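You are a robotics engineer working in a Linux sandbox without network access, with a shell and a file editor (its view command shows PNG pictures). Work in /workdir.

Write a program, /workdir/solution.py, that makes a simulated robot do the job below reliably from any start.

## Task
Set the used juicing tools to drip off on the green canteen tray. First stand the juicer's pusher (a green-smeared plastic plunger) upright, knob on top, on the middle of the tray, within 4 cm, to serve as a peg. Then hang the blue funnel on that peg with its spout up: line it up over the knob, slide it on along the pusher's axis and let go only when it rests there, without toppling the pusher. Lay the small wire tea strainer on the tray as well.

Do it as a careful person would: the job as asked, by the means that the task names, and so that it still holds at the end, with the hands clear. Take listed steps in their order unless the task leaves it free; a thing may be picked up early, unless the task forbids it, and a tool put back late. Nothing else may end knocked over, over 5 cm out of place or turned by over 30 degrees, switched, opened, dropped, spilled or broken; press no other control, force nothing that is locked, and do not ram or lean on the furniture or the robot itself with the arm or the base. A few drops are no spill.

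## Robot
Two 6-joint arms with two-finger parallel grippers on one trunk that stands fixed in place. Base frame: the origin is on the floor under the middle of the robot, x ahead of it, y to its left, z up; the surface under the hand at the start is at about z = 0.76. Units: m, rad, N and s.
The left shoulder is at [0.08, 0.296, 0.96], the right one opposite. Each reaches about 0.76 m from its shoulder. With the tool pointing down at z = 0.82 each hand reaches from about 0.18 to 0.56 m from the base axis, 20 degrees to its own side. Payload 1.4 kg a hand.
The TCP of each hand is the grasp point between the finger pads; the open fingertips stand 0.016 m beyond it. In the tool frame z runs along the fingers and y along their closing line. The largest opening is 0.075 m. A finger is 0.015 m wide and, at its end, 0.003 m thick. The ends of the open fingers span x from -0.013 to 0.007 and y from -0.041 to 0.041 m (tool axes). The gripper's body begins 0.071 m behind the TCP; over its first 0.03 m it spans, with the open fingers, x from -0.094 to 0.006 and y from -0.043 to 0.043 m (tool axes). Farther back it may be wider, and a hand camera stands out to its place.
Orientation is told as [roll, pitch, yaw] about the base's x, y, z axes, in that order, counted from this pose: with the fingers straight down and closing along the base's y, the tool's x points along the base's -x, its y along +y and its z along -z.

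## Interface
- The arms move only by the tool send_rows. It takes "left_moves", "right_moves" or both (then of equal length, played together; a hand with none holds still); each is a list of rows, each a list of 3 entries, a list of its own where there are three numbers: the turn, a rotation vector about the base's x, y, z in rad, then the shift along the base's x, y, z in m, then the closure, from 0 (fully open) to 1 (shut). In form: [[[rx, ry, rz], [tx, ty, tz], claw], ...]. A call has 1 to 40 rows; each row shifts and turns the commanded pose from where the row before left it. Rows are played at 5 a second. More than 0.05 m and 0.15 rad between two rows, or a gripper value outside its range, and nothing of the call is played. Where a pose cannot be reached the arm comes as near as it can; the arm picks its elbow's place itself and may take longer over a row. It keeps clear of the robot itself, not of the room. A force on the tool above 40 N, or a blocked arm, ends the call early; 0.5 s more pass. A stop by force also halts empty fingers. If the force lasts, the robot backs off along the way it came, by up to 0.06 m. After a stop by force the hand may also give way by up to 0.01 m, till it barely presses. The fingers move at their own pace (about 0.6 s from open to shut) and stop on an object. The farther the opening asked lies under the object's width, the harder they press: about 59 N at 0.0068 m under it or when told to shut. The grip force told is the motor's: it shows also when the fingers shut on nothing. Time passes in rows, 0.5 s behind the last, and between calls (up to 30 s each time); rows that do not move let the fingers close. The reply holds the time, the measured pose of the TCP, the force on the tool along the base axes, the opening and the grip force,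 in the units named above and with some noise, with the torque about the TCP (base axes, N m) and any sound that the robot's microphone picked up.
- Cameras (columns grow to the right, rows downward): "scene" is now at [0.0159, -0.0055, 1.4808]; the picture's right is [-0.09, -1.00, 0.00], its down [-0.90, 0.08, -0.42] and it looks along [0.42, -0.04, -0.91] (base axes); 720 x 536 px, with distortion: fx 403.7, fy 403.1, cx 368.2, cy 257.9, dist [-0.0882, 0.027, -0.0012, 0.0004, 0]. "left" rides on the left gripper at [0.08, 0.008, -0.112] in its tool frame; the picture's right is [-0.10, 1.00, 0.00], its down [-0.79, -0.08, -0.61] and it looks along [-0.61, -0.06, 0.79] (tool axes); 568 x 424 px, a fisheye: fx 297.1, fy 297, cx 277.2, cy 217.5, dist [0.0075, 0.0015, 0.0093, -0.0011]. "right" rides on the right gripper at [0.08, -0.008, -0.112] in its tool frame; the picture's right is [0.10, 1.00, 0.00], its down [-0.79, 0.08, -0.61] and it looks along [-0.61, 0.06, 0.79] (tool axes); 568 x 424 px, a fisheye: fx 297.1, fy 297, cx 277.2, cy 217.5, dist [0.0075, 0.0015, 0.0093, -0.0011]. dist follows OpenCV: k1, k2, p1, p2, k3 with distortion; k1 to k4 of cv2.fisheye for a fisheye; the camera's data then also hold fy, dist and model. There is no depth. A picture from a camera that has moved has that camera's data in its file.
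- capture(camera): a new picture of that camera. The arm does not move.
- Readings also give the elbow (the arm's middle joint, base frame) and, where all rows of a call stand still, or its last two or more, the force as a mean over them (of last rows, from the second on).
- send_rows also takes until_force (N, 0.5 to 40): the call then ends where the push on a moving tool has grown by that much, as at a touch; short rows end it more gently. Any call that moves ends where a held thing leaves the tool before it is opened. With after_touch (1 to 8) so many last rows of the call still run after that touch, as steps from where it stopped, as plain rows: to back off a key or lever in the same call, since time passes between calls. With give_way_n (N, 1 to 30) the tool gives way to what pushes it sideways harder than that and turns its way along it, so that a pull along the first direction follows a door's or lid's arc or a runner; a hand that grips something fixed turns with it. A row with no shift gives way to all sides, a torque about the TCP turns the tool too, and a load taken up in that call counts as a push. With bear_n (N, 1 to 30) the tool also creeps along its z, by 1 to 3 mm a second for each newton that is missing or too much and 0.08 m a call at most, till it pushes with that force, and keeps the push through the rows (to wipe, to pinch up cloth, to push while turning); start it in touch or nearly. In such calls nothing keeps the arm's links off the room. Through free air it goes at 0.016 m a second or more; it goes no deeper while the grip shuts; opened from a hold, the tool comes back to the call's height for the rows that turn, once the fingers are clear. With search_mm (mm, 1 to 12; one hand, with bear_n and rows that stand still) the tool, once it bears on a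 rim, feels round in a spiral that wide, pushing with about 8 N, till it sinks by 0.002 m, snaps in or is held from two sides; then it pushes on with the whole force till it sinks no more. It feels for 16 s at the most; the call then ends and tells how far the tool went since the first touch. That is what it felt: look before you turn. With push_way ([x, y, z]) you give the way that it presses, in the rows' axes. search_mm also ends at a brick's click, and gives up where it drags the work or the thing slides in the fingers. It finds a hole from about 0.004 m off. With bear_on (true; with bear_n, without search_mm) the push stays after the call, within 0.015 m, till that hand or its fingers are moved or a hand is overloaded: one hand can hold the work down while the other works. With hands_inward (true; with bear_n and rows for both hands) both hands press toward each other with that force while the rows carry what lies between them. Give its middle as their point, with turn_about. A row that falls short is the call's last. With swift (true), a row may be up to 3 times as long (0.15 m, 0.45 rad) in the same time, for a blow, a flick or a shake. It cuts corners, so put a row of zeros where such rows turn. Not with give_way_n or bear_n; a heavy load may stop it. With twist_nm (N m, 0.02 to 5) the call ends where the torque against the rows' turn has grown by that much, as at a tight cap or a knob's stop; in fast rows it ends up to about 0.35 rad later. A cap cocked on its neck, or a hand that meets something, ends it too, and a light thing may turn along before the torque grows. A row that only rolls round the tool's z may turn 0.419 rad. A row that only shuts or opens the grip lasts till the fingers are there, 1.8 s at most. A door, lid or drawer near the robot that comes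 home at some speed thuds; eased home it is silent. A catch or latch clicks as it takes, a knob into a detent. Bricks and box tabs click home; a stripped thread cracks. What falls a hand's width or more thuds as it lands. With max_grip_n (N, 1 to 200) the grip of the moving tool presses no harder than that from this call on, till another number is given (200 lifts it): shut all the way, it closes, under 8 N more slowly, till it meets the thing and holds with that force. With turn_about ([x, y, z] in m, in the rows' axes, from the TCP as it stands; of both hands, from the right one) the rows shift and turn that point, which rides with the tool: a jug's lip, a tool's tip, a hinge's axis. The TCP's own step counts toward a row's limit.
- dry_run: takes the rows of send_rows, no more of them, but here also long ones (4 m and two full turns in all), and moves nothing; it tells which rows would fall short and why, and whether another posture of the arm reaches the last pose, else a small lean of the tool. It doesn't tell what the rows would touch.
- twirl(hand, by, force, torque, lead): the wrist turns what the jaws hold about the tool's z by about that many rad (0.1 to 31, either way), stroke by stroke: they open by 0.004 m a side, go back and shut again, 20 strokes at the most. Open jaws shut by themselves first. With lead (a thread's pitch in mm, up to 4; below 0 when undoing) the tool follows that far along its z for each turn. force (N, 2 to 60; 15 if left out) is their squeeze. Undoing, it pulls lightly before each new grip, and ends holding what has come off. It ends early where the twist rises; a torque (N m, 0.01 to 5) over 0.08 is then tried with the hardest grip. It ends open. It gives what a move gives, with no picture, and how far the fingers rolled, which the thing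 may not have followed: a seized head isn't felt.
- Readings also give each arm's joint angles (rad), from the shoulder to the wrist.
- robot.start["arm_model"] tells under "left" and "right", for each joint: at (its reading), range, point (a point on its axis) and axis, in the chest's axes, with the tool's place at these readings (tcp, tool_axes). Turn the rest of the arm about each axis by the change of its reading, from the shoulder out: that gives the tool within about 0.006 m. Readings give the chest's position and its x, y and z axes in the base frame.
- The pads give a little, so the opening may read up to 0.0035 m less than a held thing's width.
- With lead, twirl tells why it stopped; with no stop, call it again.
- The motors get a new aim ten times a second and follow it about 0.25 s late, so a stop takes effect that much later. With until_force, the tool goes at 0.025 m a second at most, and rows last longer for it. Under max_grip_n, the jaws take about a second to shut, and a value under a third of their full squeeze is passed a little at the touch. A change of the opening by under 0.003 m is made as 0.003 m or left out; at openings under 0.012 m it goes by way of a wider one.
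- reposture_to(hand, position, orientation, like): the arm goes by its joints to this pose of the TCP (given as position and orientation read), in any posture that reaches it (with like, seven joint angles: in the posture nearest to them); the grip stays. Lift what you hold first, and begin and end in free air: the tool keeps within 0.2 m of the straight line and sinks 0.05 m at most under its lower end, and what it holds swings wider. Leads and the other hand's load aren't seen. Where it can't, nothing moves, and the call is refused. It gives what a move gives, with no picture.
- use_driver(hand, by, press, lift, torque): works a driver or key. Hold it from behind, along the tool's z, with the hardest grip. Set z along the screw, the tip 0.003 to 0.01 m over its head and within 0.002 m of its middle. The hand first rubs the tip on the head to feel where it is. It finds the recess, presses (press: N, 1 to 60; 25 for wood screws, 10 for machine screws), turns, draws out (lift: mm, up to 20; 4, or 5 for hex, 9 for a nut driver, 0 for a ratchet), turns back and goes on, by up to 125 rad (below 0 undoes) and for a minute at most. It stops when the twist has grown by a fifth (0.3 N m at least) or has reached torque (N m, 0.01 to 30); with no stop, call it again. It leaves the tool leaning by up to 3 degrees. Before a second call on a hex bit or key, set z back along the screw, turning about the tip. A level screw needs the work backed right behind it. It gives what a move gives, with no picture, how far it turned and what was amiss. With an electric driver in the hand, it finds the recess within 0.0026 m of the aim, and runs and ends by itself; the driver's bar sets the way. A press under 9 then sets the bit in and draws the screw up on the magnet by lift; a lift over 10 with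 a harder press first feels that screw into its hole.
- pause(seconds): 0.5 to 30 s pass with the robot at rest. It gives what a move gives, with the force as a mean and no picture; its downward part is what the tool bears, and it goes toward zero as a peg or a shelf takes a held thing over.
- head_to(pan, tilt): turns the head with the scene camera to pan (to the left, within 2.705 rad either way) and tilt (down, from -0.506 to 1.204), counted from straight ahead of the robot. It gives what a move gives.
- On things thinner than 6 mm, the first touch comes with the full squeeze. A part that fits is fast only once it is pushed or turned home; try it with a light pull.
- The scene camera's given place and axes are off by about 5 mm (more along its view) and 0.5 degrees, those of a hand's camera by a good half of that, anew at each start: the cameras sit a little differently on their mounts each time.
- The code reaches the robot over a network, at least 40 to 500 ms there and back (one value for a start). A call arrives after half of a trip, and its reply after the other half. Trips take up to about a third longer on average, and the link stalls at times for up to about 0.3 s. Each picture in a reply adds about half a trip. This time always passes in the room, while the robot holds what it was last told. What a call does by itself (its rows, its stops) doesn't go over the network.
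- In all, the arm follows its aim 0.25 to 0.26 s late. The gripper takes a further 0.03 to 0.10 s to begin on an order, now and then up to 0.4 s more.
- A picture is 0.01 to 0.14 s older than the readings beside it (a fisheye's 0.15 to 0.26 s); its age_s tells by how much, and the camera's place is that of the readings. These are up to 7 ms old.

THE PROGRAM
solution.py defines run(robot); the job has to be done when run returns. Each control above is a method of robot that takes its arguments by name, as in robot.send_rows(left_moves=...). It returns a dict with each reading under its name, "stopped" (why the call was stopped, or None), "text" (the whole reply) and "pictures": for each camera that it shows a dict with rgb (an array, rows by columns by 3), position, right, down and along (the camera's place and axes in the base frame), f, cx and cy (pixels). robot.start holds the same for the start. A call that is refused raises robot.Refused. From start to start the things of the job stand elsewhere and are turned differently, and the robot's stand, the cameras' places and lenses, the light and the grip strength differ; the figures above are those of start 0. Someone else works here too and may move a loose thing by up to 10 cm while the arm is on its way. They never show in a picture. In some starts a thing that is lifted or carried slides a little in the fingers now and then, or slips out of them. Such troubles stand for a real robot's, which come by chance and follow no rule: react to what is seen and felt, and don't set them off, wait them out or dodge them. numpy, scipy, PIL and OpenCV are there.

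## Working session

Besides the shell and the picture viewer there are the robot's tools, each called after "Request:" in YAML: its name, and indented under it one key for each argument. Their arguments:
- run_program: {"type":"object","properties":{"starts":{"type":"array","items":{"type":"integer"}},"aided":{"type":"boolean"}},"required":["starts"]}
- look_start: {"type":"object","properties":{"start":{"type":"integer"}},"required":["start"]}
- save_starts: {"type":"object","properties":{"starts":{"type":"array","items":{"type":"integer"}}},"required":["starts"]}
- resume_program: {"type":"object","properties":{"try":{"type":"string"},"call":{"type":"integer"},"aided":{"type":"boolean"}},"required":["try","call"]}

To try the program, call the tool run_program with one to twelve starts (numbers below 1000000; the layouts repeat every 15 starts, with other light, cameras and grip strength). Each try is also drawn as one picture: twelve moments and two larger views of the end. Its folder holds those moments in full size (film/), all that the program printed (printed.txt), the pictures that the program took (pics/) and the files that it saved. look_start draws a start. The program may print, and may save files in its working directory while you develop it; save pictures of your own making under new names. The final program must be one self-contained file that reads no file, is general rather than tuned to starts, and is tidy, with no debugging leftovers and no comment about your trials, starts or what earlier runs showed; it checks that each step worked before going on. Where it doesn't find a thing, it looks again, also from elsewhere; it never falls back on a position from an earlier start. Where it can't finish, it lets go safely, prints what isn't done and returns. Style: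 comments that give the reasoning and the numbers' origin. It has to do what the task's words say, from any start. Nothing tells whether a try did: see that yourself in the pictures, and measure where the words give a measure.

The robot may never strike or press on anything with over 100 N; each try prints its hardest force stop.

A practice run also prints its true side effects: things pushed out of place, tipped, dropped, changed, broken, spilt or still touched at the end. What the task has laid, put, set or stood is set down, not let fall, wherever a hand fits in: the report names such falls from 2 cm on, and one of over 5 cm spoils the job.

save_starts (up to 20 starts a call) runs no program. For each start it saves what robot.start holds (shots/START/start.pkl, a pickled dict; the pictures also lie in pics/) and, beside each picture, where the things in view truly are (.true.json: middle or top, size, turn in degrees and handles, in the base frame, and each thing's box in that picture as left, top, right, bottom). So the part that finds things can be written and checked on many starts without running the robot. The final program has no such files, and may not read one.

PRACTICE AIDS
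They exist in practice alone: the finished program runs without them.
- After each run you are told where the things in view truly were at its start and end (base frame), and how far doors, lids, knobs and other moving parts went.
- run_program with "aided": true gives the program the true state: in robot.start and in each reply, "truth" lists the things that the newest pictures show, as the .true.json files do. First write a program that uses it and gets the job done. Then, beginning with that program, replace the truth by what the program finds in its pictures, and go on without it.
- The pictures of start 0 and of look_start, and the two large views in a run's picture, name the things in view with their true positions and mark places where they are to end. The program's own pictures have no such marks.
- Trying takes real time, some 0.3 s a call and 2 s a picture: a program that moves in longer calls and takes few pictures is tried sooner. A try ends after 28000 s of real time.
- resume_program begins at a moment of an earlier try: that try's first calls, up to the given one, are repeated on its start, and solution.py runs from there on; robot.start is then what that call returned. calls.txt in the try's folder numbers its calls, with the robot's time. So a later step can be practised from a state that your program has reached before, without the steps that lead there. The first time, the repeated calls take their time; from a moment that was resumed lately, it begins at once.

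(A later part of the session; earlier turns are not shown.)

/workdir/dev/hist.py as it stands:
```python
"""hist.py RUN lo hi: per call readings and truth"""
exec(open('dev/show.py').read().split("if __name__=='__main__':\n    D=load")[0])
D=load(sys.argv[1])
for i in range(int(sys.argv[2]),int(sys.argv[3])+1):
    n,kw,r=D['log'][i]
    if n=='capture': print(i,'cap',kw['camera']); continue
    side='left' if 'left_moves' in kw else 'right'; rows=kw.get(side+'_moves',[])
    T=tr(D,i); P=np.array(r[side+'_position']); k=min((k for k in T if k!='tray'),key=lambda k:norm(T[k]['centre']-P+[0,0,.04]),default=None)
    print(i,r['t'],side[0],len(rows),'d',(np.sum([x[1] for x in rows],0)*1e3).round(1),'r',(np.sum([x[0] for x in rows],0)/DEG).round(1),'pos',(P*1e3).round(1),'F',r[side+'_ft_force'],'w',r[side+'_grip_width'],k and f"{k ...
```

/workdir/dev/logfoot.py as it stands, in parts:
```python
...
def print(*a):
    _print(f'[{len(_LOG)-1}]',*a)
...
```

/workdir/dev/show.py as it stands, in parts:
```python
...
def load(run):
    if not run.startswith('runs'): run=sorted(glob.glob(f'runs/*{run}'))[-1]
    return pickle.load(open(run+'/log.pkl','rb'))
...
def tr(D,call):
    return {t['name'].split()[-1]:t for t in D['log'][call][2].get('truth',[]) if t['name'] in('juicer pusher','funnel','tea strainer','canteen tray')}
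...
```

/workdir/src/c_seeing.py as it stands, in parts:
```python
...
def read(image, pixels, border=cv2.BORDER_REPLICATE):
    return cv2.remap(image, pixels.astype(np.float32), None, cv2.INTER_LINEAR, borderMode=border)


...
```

View /workdir/dev/m.png

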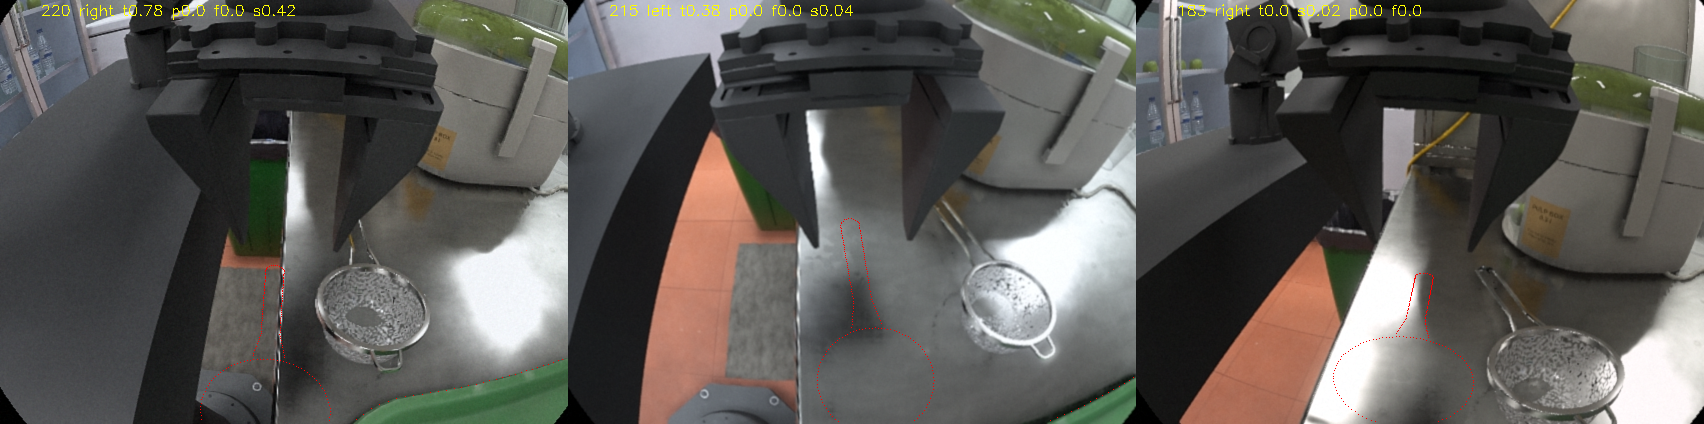

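```bash
cd /workdir && python3 dev/show.py runs/010_start49 ev 248 300 | cut -c1-200 | grep -v "evidence [fp]"; python3 dev/hist.py runs/010_start49 258 276 | cut -c1-200; python3 dev/show.py runs/010_start52 ev 220 290 | cut -c1-200 | grep -v "evidence [fp]"; python3 dev/hist.py runs/010_start52 244 265 | cut -c1-200
```

```text
248 route [[0.22, 0.33, 1.02]] 0.03 0.03
253 FIT42 survey p[-1, 4, 0] f[3, 1, 5] s[-8, 1, 6] sup t0.92 p0.32 f0.94 s0.72 | t0.96 p0.94 f0.92 s0.98 | t0.91 p0.8 f0.55 s0.66
253 evidence strainer [0.297 0.258 0.763] 3 1.48
253 evidence strainer [0.38  0.366 0.775] 2 0.94
253 evidence strainer [ 0.264 -0.089  0.76 ] 13 0.66
253 evidence strainer [0.605 0.604 0.76 ] 10 0.7
253 evidence strainer [0.814 0.259 0.756] 3 0.71
253 evidence strainer [0.595 0.358 0.761] 6 0.22
253 plan left strainer 0.029 site [0.088 0.    0.018] lean 20 z [ 0.1  -0.33 -0.94] x [-0.41  0.85 -0.34] 108
253 route [[0.221, 0.334, 1.024], [0.279, 0.2, 0.891], [0.329, 0.2, 0.861]] 0.03 0.03
256 FIT43 watch strainer p[-1, 4, 0] f[3, 1, 5] s[-3, 5, 7] sup t0.83 p0.3 s0.88
256 match 0.76
258 FIT44 watch strainer p[-1, 4, 0] f[3, 1, 5] s[-4, 4, 8] sup t0.62 s0.82
258 match 0.75
260 FIT45 watch strainer p[-1, 4, 0] f[3, 1, 5] s[-3, 3, 6] sup t0.65 s0.73
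260 match 0.72
267 FIT46 watch strainer t[-2, 4, 0] p[-1, 4, 0] f[3, 1, 5] s[-3, 2, 6] sup t0.15 s0.67
267 match 0.76
275 route [[0.24, 0.22, 1.06]] 0.026 0.03
277 route [[0.27, -0.12, 1.07]] 0.03 0.03
282 FIT47 survey t[0, 3, 0] p[0, 1, 0] f[4, -1, 5] s[-7, 2, 5] sup t0.95 p0.25 f0.27 s0.58 | t0.99 p0.94 f0.75 s0.91 | t0.97 p0.45 f0.63 s0.59
282 evidence strainer [0.296 0.26  0.764] 3 1.14
282 plan left strainer 0.029 site [0.066 0.    0.023] lean 10 z [ 0.04 -0.16 -0.99] x [-0.43  0.89 -0.16] 108
282 route [[0.249, 0.226, 1.063], [0.275, 0.211, 0.981], [0.325, 0.211, 0.861]] 0.03 0.03
285 FIT48 watch strainer p[0, 1, 0] f[4, -1, 5] s[-1, 1, 0] sup t0.3 s0.77
285 match 0.59
287 FIT49 watch strainer p[0, 1, 0] f[4, -1, 5] s[1, 0, 1] sup t0.25 s0.8
287 match 0.71
289 FIT50 watch strainer t[0, 3, 0] p[0, 1, 0] f[4, -1, 5] s[1, -2, 2] sup t0.12 s0.7
289 match 0.71
291 FIT51 watch strainer t[0, 3, 0] p[0, 1, 0] f[4, -1, 5] s[0, -2, 3] sup s0.62
291 match 0.7
297 width 0.017
299 in hand 0.73 width 0.017 slid [ 3.  0. -1.] [ 1. -1.  0.]
299 place 0.021 [-0.075  0.135  0.004  0.     0.     0.262]
299 route [[0.332, 0.197, 0.854], [0.428, 0.015, 0.858], [0.428, 0.015, 0.858]] 0.03 0.03
258 cap left
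259 508.6 l 5 d [  0.4  -5.7 -26.1] r [-0.1 -1.3  0.8] pos [335.6 178.5 808.2] F [1.0, 0.8, 1.1] w 0.0439 s[0.322, 0.217, 0.784] 3 
260 cap left
261 511.4 l 5 d [  2.4  -4.3 -27.3] r [ 0.3  2.1 -0. ] pos [334.2 177.2 780.7] F [-3.3, 2.1, 3.8] w 0.0439 s[0.322, 0.217, 0.784] 3 
262 512.8 l 3 d [ 4.2 -3.4  0.3] r [-0.5 -0.3  0. ] pos [334.4 177.  780.5] F [-4.9, 2.7, 5.5] w 0.0439 s[0.322, 0.217, 0.784] 3 
263 514.2 l 3 d [ 4.  -3.2  0.5] r [-0.6 -0.8 -0.1] pos [334.6 176.9 780.4] F [-3.9, 2.9, 7.0] w 0.0439 s[0.322, 0.217, 0.784] 3 
264 515.7 l 3 d [ 3.8 -3.1  0.5] r [-0.7 -1.  -0.2] pos [334.5 176.7 780.3] F [-3.6, 3.4, 8.6] w 0.0441 s[0.322, 0.217, 0.784] 3 
265 517.2 l 3 d [ 4.  -2.9  0.6] r [-0.7 -1.  -0.3] pos [334.7 176.6 780.1] F [-5.8, 4.1, 11.0] w 0.0441 s[0.322, 0.217, 0.784] 3 
266 518.7 l 3 d [ 3.8 -2.8  0.8] r [-0.7 -1.  -0.4] pos [334.8 176.5 780.1] F [-4.6, 4.2, 11.3] w 0.0441 s[0.322, 0.217, 0.784] 3 
267 cap left
268 521.1 l 3 d [ 3.2 -3.4  0. ] r [-1.7  1.  -0.6] pos [335.4 176.7 779.5] F [-7.8, 5.2, 12.2] w 0.0441 s[0.322, 0.217, 0.784] 3 
269 522.6 l 3 d [ 3.1 -3.9  0.9] r [-0.8 -0.1 -0.6] pos [335.8 176.4 779.1] F [-6.3, 5.4, 12.8] w 0.0441 s[0.322, 0.217, 0.784] 3 
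270 524.0 l 3 d [ 2.7 -3.6  1.2] r [-0.7 -0.7 -0.4] pos [335.9 176.3 779.3] F [-5.2, 6.4, 13.6] w 0.0441 s[0.322, 0.217, 0.784] 3 
271 525.5 l 3 d [ 2.5 -3.5  1. ] r [-0.7 -0.6 -0.1] pos [336.  176.1 779.3] F [-7.1, 7.7, 13.6] w 0.0441 s[0.322, 0.217, 0.784] 3 
272 527.8 l 7 d [-31.6  30.4  -4.9] r [0. 0. 0.] pos [333.8 179.2 781.9] F [-0.4, 1.4, 7.6] w 0.0439 s[0.322, 0.217, 0.784] 3 
273 529.2 l 3 d [0. 0. 0.] r [0. 0. 0.] pos [333.8 179.2 781.9] F [-0.4, 1.2, 8.5] w 0.0439 s[0.322, 0.217, 0.784] 3 
274 531.7 l 8 d [-10.9  14.   49.9] r [0. 0. 0.] pos [322.3 190.5 824.4] F [-0.8, -0.4, -3.1] w 0.0439 s[0.322, 0.217, 0.784] 3 
275 533.4 r 0 d 0.0 r 0.0 pos [ 241.7 -240.2 1069.4] F [0.2, 0.1, 0.9] w 0.075 f[0.433, -0.146, 0.914] 4 
276 537.4 l 16 d [-77.   32.2 231.4] r [ 0.3 14.3 78.3] pos [ 247.8  221.5 1057.7] F [-0.8, 0.6, -4.9] w 0.0439 s[0.322, 0.217, 0.784] 3 
220 route [[0.22, 0.33, 1.02]] 0.03 0.03
222 route [[0.25, -0.25, 1.06]] 0.028 0.03
227 FIT36 survey p[2, -7, 0] f[-5, -1, 4] s[-4, 2, 4] sup t0.99 p0.48 f0.93 s0.79 | t0.94 p0.6 f0.92 s0.73 | t1.0 p0.35 f0.67 s0.85
227 evidence strainer [0.328 0.086 0.76 ] 4 1.49
227 evidence strainer [ 0.177 -0.074  0.762] 21 0.7
227 evidence strainer [0.66  0.577 0.767] 20 0.95
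227 evidence strainer [0.493 0.179 0.77 ] 31 0.62
227 evidence strainer [0.744 0.469 0.765] 12 0.26
227 evidence strainer [0.614 0.474 0.763] 20 0.32
227 plan right strainer 0.015 site [0.066 0.    0.023] lean 20 z [ 0.02  0.35 -0.94] x [ 0.14 -0.93 -0.35] 108
227 route [[0.316, 0.134, 0.859]] 0.028 0.03
230 FIT37 watch strainer p[2, -7, 0] f[-5, -1, 4] s[-3, 5, 4] sup s0.66
230 match 0.47
232 FIT38 watch strainer p[2, -7, 0] f[-5, -1, 4] s[-1, 6, 1] sup s0.61
232 match 0.43
234 FIT39 watch strainer p[2, -7, 0] f[-5, -1, 4] s[-3, 8, 2] sup s0.68
234 match 0.6
239 FIT40 watch strainer p[2, -7, 0] f[-5, -1, 4] s[-3, 8, 3] sup s0.57
239 match 0.55
241 width 0.0171
244 in hand 0.59 width 0.0171 slid [ 1. -1.  1.] [-0. -2. -2.]
244 place 0.028 [-0.015  0.135  0.004  0.     0.     0.262]
244 route [[0.321, 0.162, 0.855], [0.433, -0.032, 0.855], [0.433, -0.032, 0.855]] 0.002 0.03
248 FIT41 follow strainer t[-7, 2, 0] p[2, -7, 0] f[-5, -1, 4] s[17, 10, 36] sup t0.99 p0.05 f0.46 s1.0 | t1.0 p0.12 f0.94 s1.0 | t0.93 p0.48 f0.91 s0.63
248 in hand 0.85 width 0.0167 slid [  1. -41.  -1.] [9. 3. 9.]
251 again something holds the right hand back
254 route [[0.281, -0.068, 0.841], [0.316, 0.123, 0.857], [0.316, 0.173, 0.857]] -0.043 0.03
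264 route [[0.24, 0.22, 1.06]] -0.02 0.03
266 route [[0.27, -0.12, 1.07]] 0.022 0.03
271 FIT42 survey t[-7, 2, 0] p[1, -13, 0] f[-3, -2, 4] s[-4, 2, 4] sup t0.92 p0.15 f0.95 s0.96 | t0.91 p0.64 f0.91 s0.67 | t1.0 p0.38 f0.86 s0.76
271 evidence strainer [0.344 0.039 0.785] 17 0.31
271 evidence strainer [0.318 0.064 0.761] 2 1.68
271 evidence strainer [0.156 0.521 0.758] 1 0.97
271 evidence strainer [0.332 0.34  0.768] 9 0.81
271 evidence strainer [ 0.194 -0.051  0.759] 2 0.8
271 evidence strainer [0.619 0.169 0.769] 9 0.56
271 evidence strainer [0.675 0.577 0.751] 15 0.8
271 plan right strainer 0.032 site [0.066 0.    0.023] lean 20 z [ 0.19  0.32 -0.93] x [-0.41 -0.84 -0.37] 108
271 route [[0.335, 0.107, 0.858]] 0.03 0.03
274 FIT43 watch strainer t[-7, 2, 0] p[1, -13, 0] f[-3, -2, 4] s[-6, -2, 8] sup t1.0 s0.61
274 match 0.52
276 FIT44 watch strainer p[1, -13, 0] f[-3, -2, 4] s[-5, -1, 8] sup t0.98 s0.65
276 match 0.55
278 FIT45 watch strainer p[1, -13, 0] f[-3, -2, 4] s[-5, -1, 7] sup t0.98 s0.55
278 match 0.43
280 FIT46 watch strainer p[1, -13, 0] f[-3, -2, 4] s[-6, 1, 5] sup t0.85 s0.5
280 match 0.43
287 width 0.0171
290 in hand 0.62 width 0.0171 slid [-1. -1.  0.] [-1. -0. -1.]
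290 place 0.032 [-0.015  0.135  0.004  0.     0.     0.262]
290 route [[0.344, 0.12, 0.855], [0.429, -0.037, 0.854], [0.429, -0.037, 0.854]] 0.03 0.03
244 cap right
245 495.9 r 19 d [ 125.5 -201.2   -4.3] r [ -1.2   2.3 -81.4] pos [437.5 -27.8 860.3] F [-1.0, -0.6, -1.3] w 0.0167 s[0.416, -0.043, 0.828] 41 
246 cap right
247 cap scene
248 cap left
249 503.5 r 20 d [-60.6 -46.  -11.7] r [-19.1  35.   -3.4] pos [411.7 -50.2 854.5] F [1.4, 2.1, -1.1] w 0.0167 s[0.383, -0.066, 0.84] 14 
250 504.7 r 8 d [-30.8 -20.9  -3.7] r [-5.9 11.4 -0.4] pos [400.9 -58.2 846.2] F [5.0, 5.1, -1.4] w 0.0167 s[0.372, -0.075, 0.833] 11 
251 507.3 r 9 d [  0.8   2.4 -14.7] r [0. 0. 0.] pos [398.9 -59.  844.3] F [1.2, 2.0, 1.6] w 0.0167 s[0.37, -0.076, 0.832] 11 
252 509.1 r 6 d [-3.7 -2.5 29.8] r [0. 0. 0.] pos [399.6 -59.  850.4] F [1.6, 1.2, -2.3] w 0.0167 s[0.371, -0.076, 0.837] 11 
253 511.7 r 9 d [  3.3   2.3 -25.9] r [0. 0. 0.] pos [398.3 -59.6 842.4] F [0.2, 0.4, 0.9] w 0.0167 s[0.37, -0.077, 0.83] 11 
254 513.1 r 3 d [0. 0. 0.] r [0. 0. 0.] pos [398.3 -59.6 842.4] F [-0.2, 0.1, 1.1] w 0.0167 s[0.37, -0.077, 0.83] 11 
255 519.4 r 22 d [-77.7 173.4  -0.3] r [ 3.1  0.  84.1] pos [325.5 108.5 845.6] F [2.0, 2.2, 3.8] w 0.0167 s[0.338, 0.063, 0.821] 21 
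256 520.9 r 3 d [0. 0. 0.] r [0. 0. 0.] pos [325.4 108.5 845.6] F [2.1, 2.2, 2.7] w 0.0167 s[0.338, 0.063, 0.821] 21 
257 522.3 r 3 d [ 0.  0. -2.] r [0. 0. 0.] pos [325.3 108.4 845.3] F [-0.2, -3.5, 1.9] w 0.0167 s[0.338, 0.063, 0.821] 21 
258 523.8 r 3 d [ 0.  0. -2.] r [0. 0. 0.] pos [325.2 108.5 845.2] F [0.3, -0.5, 3.6] w 0.0167 s[0.338, 0.063, 0.821] 21 
259 525.2 r 3 d [ 0.  0. -2.] r [0. 0. 0.] pos [325.1 108.5 845.1] F [0.7, 1.1, 3.5] w 0.0167 s[0.338, 0.063, 0.821] 21 
260 526.6 r 3 d [ 0.  0. -2.] r [0. 0. 0.] pos [325.  108.6 844.5] F [2.5, 2.2, 4.8] w 0.0167 s[0.338, 0.064, 0.821] 21 
261 527.9 r 3 d [ 0.  0. -2.] r [0. 0. 0.] pos [324.1 111.5 836.8] F [0.0, -0.5, 3.0] w 0.0 s[0.342, 0.1, 0.786] 2 stopped in row 3 (right hand): the held thing left the tool; the commanded pose is no
262 529.7 r 3 d [0. 0. 0.] r [0. 0. 0.] pos [324.7 111.1 838.5] F [-1.2, 0.1, 0.2] w 0.0445 s[0.342, 0.104, 0.784] 3 
263 532.1 r 8 d [-6.9 -1.9 48.7] r [0. 0. 0.] pos [318.2 105.9 873.7] F [0.7, -0.2, -3.1] w 0.0445 s[0.342, 0.104, 0.784] 3 
264 533.8 r 0 d 0.0 r 0.0 pos [318.1 106.1 873.9] F [1.7, 0.6, -1.9] w 0.0445 s[0.342, 0.104, 0.784] 3 
265 535.0 l 7 d [  27.6 -110.9   41.9] r [ -0.2 -11.   15.2] pos [ 225.5  300.7 1017.7] F [0.1, 1.1, -2.1] w 0.075 s[0.342, 0.104, 0.784] 3 
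```

```bash
cd /workdir && python3 dev/show.py runs/010_start52 fits 41; sed -n 244,264p runs/010_start52/calls.txt | tr '\n' ';'; ls runs/010_start52/film; python3 - <<'EOF'
import sys
sys.argv=['x']
exec(open('/workdir/dev/show.py').read().split("if __name__=='__main__':\n    D=load")[0])
D=load('runs/010_start52')
for c in range(243,262):
    r=D['log'][c][2]
    if D['log'][c][0]!='capture': print(c,r['right_joint angles'],r['right_orientation'],{k:(v['centre'],v['tilt']) for k,v in tr(D,c).items() if k in('funnel','pusher')})
print(D['log'][0][2]['arm_model']['right']['range'])
print(D['log'][249][2]['text'])
EOF
```

```text
244 489.2 s capture;245 495.9 s send_rows;246 496.2 s capture;247 496.7 s capture;248 497.3 s capture;249 503.5 s send_rows;250 504.7 s send_rows;251 507.3 s send_rows;252 509.1 s send_rows;253 511.7 s send_rows;254 513.1 s send_rows;255 519.4 s send_rows;256 520.9 s send_rows;257 522.3 s send_rows;258 523.8 s send_rows;259 525.2 s send_rows;260 526.6 s send_rows;261 527.9 s send_rows;262 529.7 s send_rows;263 532.1 s send_rows;264 533.8 s head_to;00_0s.png
01_53s.png
02_104s.png
03_153s.png
04_187s.png
05_252s.png
06_311s.png
07_395s.png
08_524s.png
09_588s.png
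10_633s.png
11_658s.png
243 [1.059, 0.948, 0.0, 0.909, 0.932, 1.377, -0.623] [-0.059, -0.396, 1.728] {'pusher': ([0.39, -0.19, 0.837], 0), 'funnel': ([0.387, -0.18, 0.914], 3)}
245 [0.651, 0.665, 0.0, 1.414, 0.73, 1.724, 0.323] [-0.037, -0.365, 0.309] {'pusher': ([0.39, -0.19, 0.837], 0), 'funnel': ([0.387, -0.18, 0.914], 3)}
249 [0.62, 1.087, 0.0, 0.703, 1.491, 1.665, 0.353] [-0.136, 0.099, 0.267] {'pusher': ([0.39, -0.19, 0.837], 0), 'funnel': ([0.387, -0.18, 0.914], 3)}
250 [0.618, 1.086, 0.0, 0.757, 1.494, 1.663, 0.351] [-0.155, 0.153, 0.264] {'pusher': ([0.39, -0.19, 0.837], 0), 'funnel': ([0.387, -0.18, 0.914], 3)}
251 [0.618, 1.084, 0.0, 0.775, 1.491, 1.663, 0.353] [-0.159, 0.162, 0.264] {'pusher': ([0.39, -0.19, 0.837], 0), 'funnel': ([0.387, -0.18, 0.914], 3)}
252 [0.618, 1.072, 0.0, 0.771, 1.496, 1.663, 0.353] [-0.155, 0.152, 0.263] {'pusher': ([0.39, -0.19, 0.837], 0), 'funnel': ([0.387, -0.18, 0.914], 3)}
253 [0.618, 1.073, 0.0, 0.799, 1.471, 1.663, 0.353] [-0.157, 0.157, 0.262] {'pusher': ([0.39, -0.19, 0.837], 0), 'funnel': ([0.387, -0.18, 0.914], 3)}
254 [0.618, 1.073, 0.0, 0.799, 1.471, 1.663, 0.353] [-0.157, 0.158, 0.262] {'pusher': ([0.39, -0.19, 0.837], 0), 'funnel': ([0.387, -0.18, 0.914], 3)}
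255 [1.084, 1.052, 0.0, 0.785, 1.223, 1.676, -0.641] [-0.131, -0.002, 1.719] {'pusher': ([0.39, -0.19, 0.837], 0), 'funnel': ([0.387, -0.18, 0.914], 3)}
256 [1.084, 1.052, 0.0, 0.785, 1.223, 1.676, -0.641] [-0.131, -0.002, 1.719] {'pusher': ([0.39, -0.19, 0.837], 0), 'funnel': ([0.387, -0.18, 0.914], 3)}
257 [1.084, 1.052, 0.0, 0.785, 1.223, 1.676, -0.639] [-0.131, -0.002, 1.719] {'pusher': ([0.39, -0.19, 0.837], 0), 'funnel': ([0.387, -0.18, 0.914], 3)}
258 [1.084, 1.052, 0.0, 0.785, 1.223, 1.676, -0.639] [-0.131, -0.002, 1.719] {'pusher': ([0.39, -0.19, 0.837], 0), 'funnel': ([0.387, -0.18, 0.914], 3)}
259 [1.084, 1.052, 0.0, 0.785, 1.223, 1.676, -0.639] [-0.131, -0.002, 1.719] {'pusher': ([0.39, -0.19, 0.837], 0), 'funnel': ([0.387, -0.18, 0.914], 3)}
260 [1.086, 1.052, 0.0, 0.789, 1.22, 1.676, -0.639] [-0.131, -0.002, 1.719] {'pusher': ([0.39, -0.19, 0.837], 0), 'funnel': ([0.387, -0.18, 0.914], 3)}
261 [1.086, 1.052, 0.0, 0.815, 1.183, 1.663, -0.639] [-0.127, -0.017, 1.721] {'pusher': ([0.39, -0.19, 0.837], 0), 'funnel': ([0.387, -0.18, 0.914], 3)}
[[-2.58309, 3.01942], [-1.53589, 2.05949], [0.0, 0.0], [0.03491, 3.05433], [-1.53589, 1.53589], [0.03491, 3.10669], [-2.05949, 2.05949]]
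t: 503.5
left_position: [0.2173, 0.3371, 1.0077]
left_orientation: [0.044, -0.124, -0.108]
left_ft_force: [0.6, -0.2, 0.6]
left_torque: [-0.09, 0.03, 0.02]
left_grip_width: 0.075
left_finger_force: 0.0
left_joint angles: [-0.15, -0.374, 0.0, 2.004, 1.381, 1.581, -0.257]
left_elbow: [-0.015, 0.2889, 1.2058]
right_position: [0.4117, -0.0502, 0.8545]
right_orientation: [-0.136, 0.099, 0.267]
right_ft_force: [1.4, 2.1, -1.1]
right_torque: [0.15, -0.27, 0.06]
right_grip_width: 0.0167
right_finger_force: 52.6
right_joint angles: [0.62, 1.087, 0.0, 0.703, 1.491, 1.665, 0.353]
right_elbow: [0.2667, -0.1529, 1.083]
right hand out of reach, approached as far as the arm can: row 15 (row 15: joint 4 at its end (1 is at the shoulder); short by 0.006 m and 0.035 rad)
right joints allow a turn about the tool's z of: [1.745, -2.443]
chest position: [-0.0001, 0.0, 0.9602]
chest axes: [[1.0, 0.0, 0.0], [0.0, 1.0, 0.0], [0.0, 0.0, 1.0]]
head pan, tilt: [-0.098, 1.1]
```

View /workdir/dev/m.png

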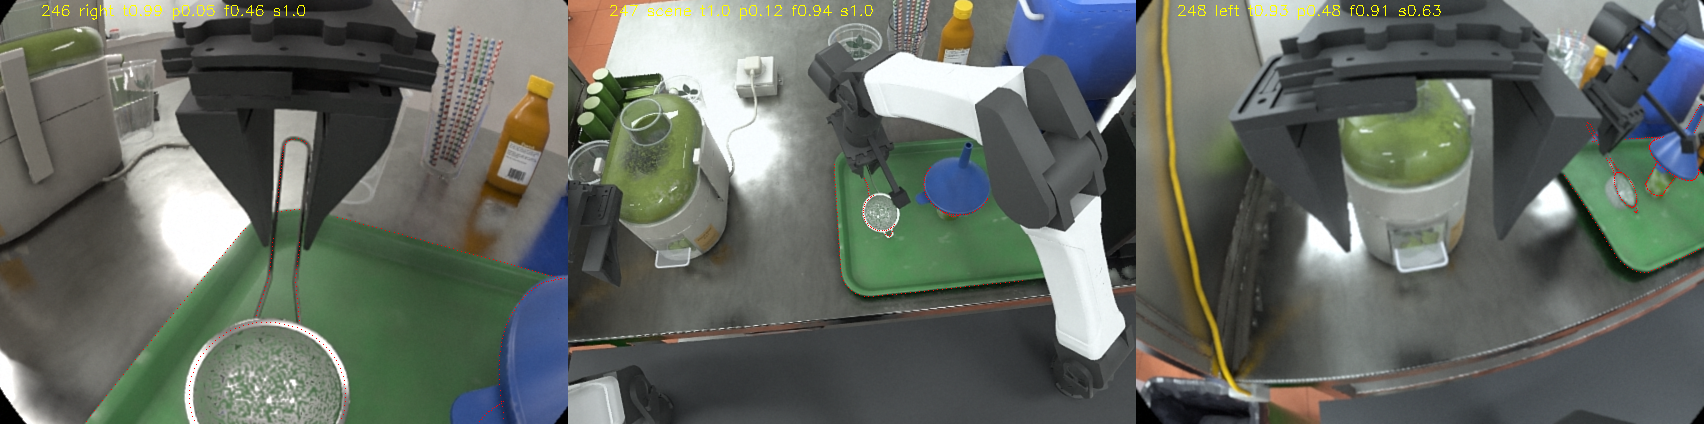

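```bash
cd /workdir && python3 dev/show.py runs/010_start51 ev 20 260 | cut -c1-210 | grep -v "evidence" | grep -v "watch\|match"
```

```text
23 route [[0.642, 0.198, 1.014], [0.25, 0.35, 1.07], [0.25, 0.35, 1.07]] 0.025 0.03
28 FIT5 survey f[-2, -3, 0] s[-1, -3, 0] p[66, 24, 47] sup t0.99 f0.99 s0.88 p0.96 | t0.95 f0.96 s0.91 p0.91 | t0.97 f0.92 s0.32 p0.91
28 detour pusher [0.002 0.033 0.    0.057 0.039 0.    0.047 0.032 0.031 0.013 0.026 0.027
 0.039 0.028 0.031 0.06  0.032 0.052 0.034 0.03  0.025 0.057 0.032 0.011
 0.029 0.037 0.039 0.011 0.032 0.031]
28 plan left pusher 0.017 site [-0.007 -0.002  0.068] lean 65 z [ 0.41 -0.17 -0.9 ] x [-0.82 -0.49 -0.28] 180
28 route [[0.258, 0.343, 1.077], [0.508, 0.192, 0.949], [0.558, 0.192, 0.879]] 0.025 0.03
44 width 0.0479
47 in hand 0.7 width 0.0479 slid [1. 1. 1.] [-1. -1. -0.]
47 place 0.024 [-0.    -0.124  0.027 -1.423  0.381  0.426]
47 route [[0.587, 0.121, 0.869], [0.482, -0.099, 0.842], [0.482, -0.149, 0.842]] 0.027 0.03
51 FIT10 follow pusher t[-3, -3, 0] f[-2, -3, 0] s[-1, -3, 0] p[-18, -42, 35] sup t0.75 p0.85 | t0.88 f0.82 s0.95 | t0.99 f0.73 s0.39 p0.5
51 in hand 0.69 width 0.0479 slid [ 0.  0. -0.] [ 0.  0. -0.]
55 FIT11 follow pusher t[-3, -3, 0] f[-2, -3, 0] s[-1, -3, 0] p[-15, -64, 34] sup t0.94 p0.85 | t0.88 f0.99 s0.89 | t0.9 f0.71 s0.44 p0.55
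55 in hand 0.67 width 0.0479 slid [ 0.  0. -0.] [-0.  0.  0.]
78 lowered -6.2 after 20 p[0.507, -0.161, 0.796]85
82 FIT12 follow pusher t[-3, -3, 0] f[-2, -3, 0] s[-1, -3, 0] p[-39, -55, 38] sup t0.75 p0.82 | t0.93 f0.93 s0.87 | t0.96 f0.88 s0.35 p0.6
82 in hand 0.59 width 0.0479 slid [ 0.  0. -0.] [0. 0. 0.]
82 rests True [-18.6   1.5  -0.9  -0.7   0.6   2.1]
82 again the pusher does not come to rest in its place
87 FIT13 follow pusher t[-3, -3, 0] f[-2, -3, 0] s[-1, -3, 0] p[-41, -56, 48] sup t0.62 p0.8 | t0.86 f0.88 s0.91 | t0.95 f0.88 s0.5 p0.68
87 in hand 0.68 width 0.0479 slid [ 0.  0. -0.] [-0.  0.  0.]
93 FIT14 follow pusher t[-3, -3, 0] f[-2, -3, 0] s[-1, -3, 0] p[-37, -57, 38] sup t0.83 p0.82 | t0.86 f0.92 s0.87 | t0.95 f0.94 s0.51 p0.6
93 in hand 0.67 width 0.0479 slid [ 0.  0. -0.] [0. 0. 0.]
104 lowered 18.6 after 7 p[0.529, -0.165, 0.821]85
108 FIT15 follow pusher t[-3, -3, 0] f[-2, -3, 0] s[-1, -3, 0] p[-46, -49, 35] sup t0.55 p0.74 | t0.93 f0.92 s0.87 | t0.88 f0.95 s0.5 p0.48
108 in hand 0.63 width 0.0479 slid [ 0.  0. -0.] [-0.  0. -0.]
108 rests True [-3.9  4.  18.2 -1.2  3.5  0.4]
108 again the pusher does not come to rest in its place
113 FIT16 follow pusher t[-3, -3, 0] f[-2, -3, 0] s[-1, -3, 0] p[-45, -54, 38] sup t0.6 p0.83 | t0.85 f0.87 s0.9 | t0.88 f0.89 s0.39 p0.51
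113 in hand 0.72 width 0.0479 slid [ 0.  0. -0.] [0. 0. 0.]
118 FIT17 follow pusher t[-3, -3, 0] f[-2, -3, 0] s[-1, -3, 0] p[-77, -54, 56] sup t0.38 p0.82 | t0.91 f0.89 s0.89 p0.08 | t0.86 f0.9 s0.39 p0.48
118 in hand 0.71 width 0.0479 slid [-0.  0. -0.] [ 0. -0.  0.]
130 lowered 7.2 after 7 p[0.566, -0.166, 0.796]86
134 FIT18 follow pusher t[-3, -3, 0] f[-2, -3, 0] s[-1, -3, 0] p[-5, -75, 46] sup t0.35 p0.79 | t0.94 f0.99 s0.88 p0.77 | t0.87 f0.2 s0.34 p0.37
134 in hand 0.57 width 0.0479 slid [ 0.  0. -0.] [-0. -0. -0.]
134 rests True [ 74.9 -23.6   3.6  -1.9   1.7  -0.3]
134 again the pusher does not come to rest in its place
138 route [[0.556, -0.122, 0.837], [0.586, 0.119, 0.869], [0.586, 0.169, 0.839]] 0.015 0.03
169 lowered -8.1 after 30 
173 route [[0.447, 0.169, 0.945], [0.22, 0.33, 1.02], [0.22, 0.33, 1.02]] 0.009 0.03
178 FIT19 survey f[-3, -4, 0] s[-1, -4, 0] p[64, 25, 44] sup t1.0 f0.99 s0.79 p0.96 | t0.97 f0.97 s0.94 p1.0 | t1.0 f0.89 s0.32 p0.88
178 detour pusher [0.019 0.018 0.034 0.043 0.034 0.03  0.047 0.    0.024 0.    0.025 0.033
 0.021 0.037 0.049 0.025 0.031 0.053 0.031 0.024 0.033 0.041 0.016 0.031
 0.048 0.013 0.018 0.051 0.001 0.028]
178 plan left pusher 0.034 site [-0.006 -0.001  0.025] lean 55 z [ 0.48  0.08 -0.87] x [-0.77 -0.44 -0.47] 252
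178 route [[0.222, 0.334, 1.03], [0.528, 0.2, 0.952], [0.578, 0.2, 0.882]] 0.03 0.03
193 width 0.0458
198 route [[0.539, 0.201, 0.946], [0.24, 0.22, 1.06], [0.24, 0.22, 1.06]] 0.03 0.03
200 route [[0.27, -0.12, 1.07]] 0.03 0.03
205 FIT24 survey t[-2, -4, 0] f[0, -4, 0] s[0, -3, 0] p[66, 26, 43] sup t0.99 f0.99 s0.9 p0.96 | t0.99 f0.93 s0.88 p0.97 | t0.99 f0.81 s0.58 p0.88
205 detour funnel [0.    0.    0.    0.    0.004 0.01  0.    0.    0.01  0.    0.    0.01
 0.    0.    0.    0.01  0.    0.01  0.    0.01  0.    0.   ]
205 plan left funnel 0.049 site [0.    0.    0.093] lean 35 z [ 0.29  0.5  -0.82] x [-0.41 -0.71 -0.57] 216
205 route [[0.461, 0.214, 0.94]] 0.03 0.03
215 width 0.0168
218 in hand 0.68 width 0.0168 slid [ 0. -0. -0.] [ 1.  1. -0.]
218 place 0.058 [-0.04   0.12   0.004  0.     0.    -1.047]
218 route [[0.425, 0.242, 0.922], [0.398, 0.076, 0.926], [0.448, 0.026, 0.896]] 0.002 0.03
223 route [[0.25, 0.35, 1.07]] 0.025 0.03
225 route [[0.24, -0.24, 1.07]] 0.03 0.03
230 FIT29 survey s[-1, -5, 0] p[62, 26, 38] f[-3, 7, 16] sup t0.99 s0.81 p0.92 f0.96 | t1.0 s0.83 p0.95 f0.95 | t1.0 s0.49 p0.48 f0.94
230 detour pusher [0.03  0.034 0.017 0.027 0.    0.037 0.03  0.01  0.007 0.045 0.013 0.
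 0.017 0.033 0.031 0.044 0.    0.    0.029 0.    0.024 0.02  0.028 0.03
 0.047 0.024 0.021 0.018 0.033 0.024]
230 plan left pusher 0.022 site [-0.007 -0.002  0.068] lean 65 z [ 0.47 -0.24 -0.85] x [-0.76 -0.59 -0.26] 180
230 route [[0.251, 0.337, 1.072], [0.427, 0.202, 0.946], [0.537, 0.202, 0.876]] 0.019 0.03
247 width 0.0479
250 in hand 0.67 width 0.0479 slid [-0. -0.  1.] [-1.  1. -2.]
250 place 0.028 [ 0.073  0.002  0.027  1.783  0.314 -1.902]
250 route [[0.57, 0.127, 0.906], [0.497, -0.126, 0.84], [0.497, -0.126, 0.84]] 0.027 0.03
254 FIT34 follow pusher t[-5, -5, 0] s[-1, -5, 0] p[61, 31, 36] f[-3, 7, 16] sup t0.96 p0.8 f0.45 | t0.99 s0.18 p1.0 f0.82 | t0.96 s0.53 p0.93 f0.93
254 in hand 0.59 width 0.0479 slid [ 0.  0. -0.] [ 0.  0. -0.]
258 FIT35 follow pusher t[-5, -5, 0] s[-1, -5, 0] p[60, 30, 34] f[-3, 7, 16] sup t1.0 p0.82 f0.4 | t1.0 s0.52 p0.98 f0.85 | t0.97 s0.51 p0.94 f0.95
258 in hand 0.6 width 0.0479 slid [ 0. -0.  0.] [-0.  0. -0.]
```

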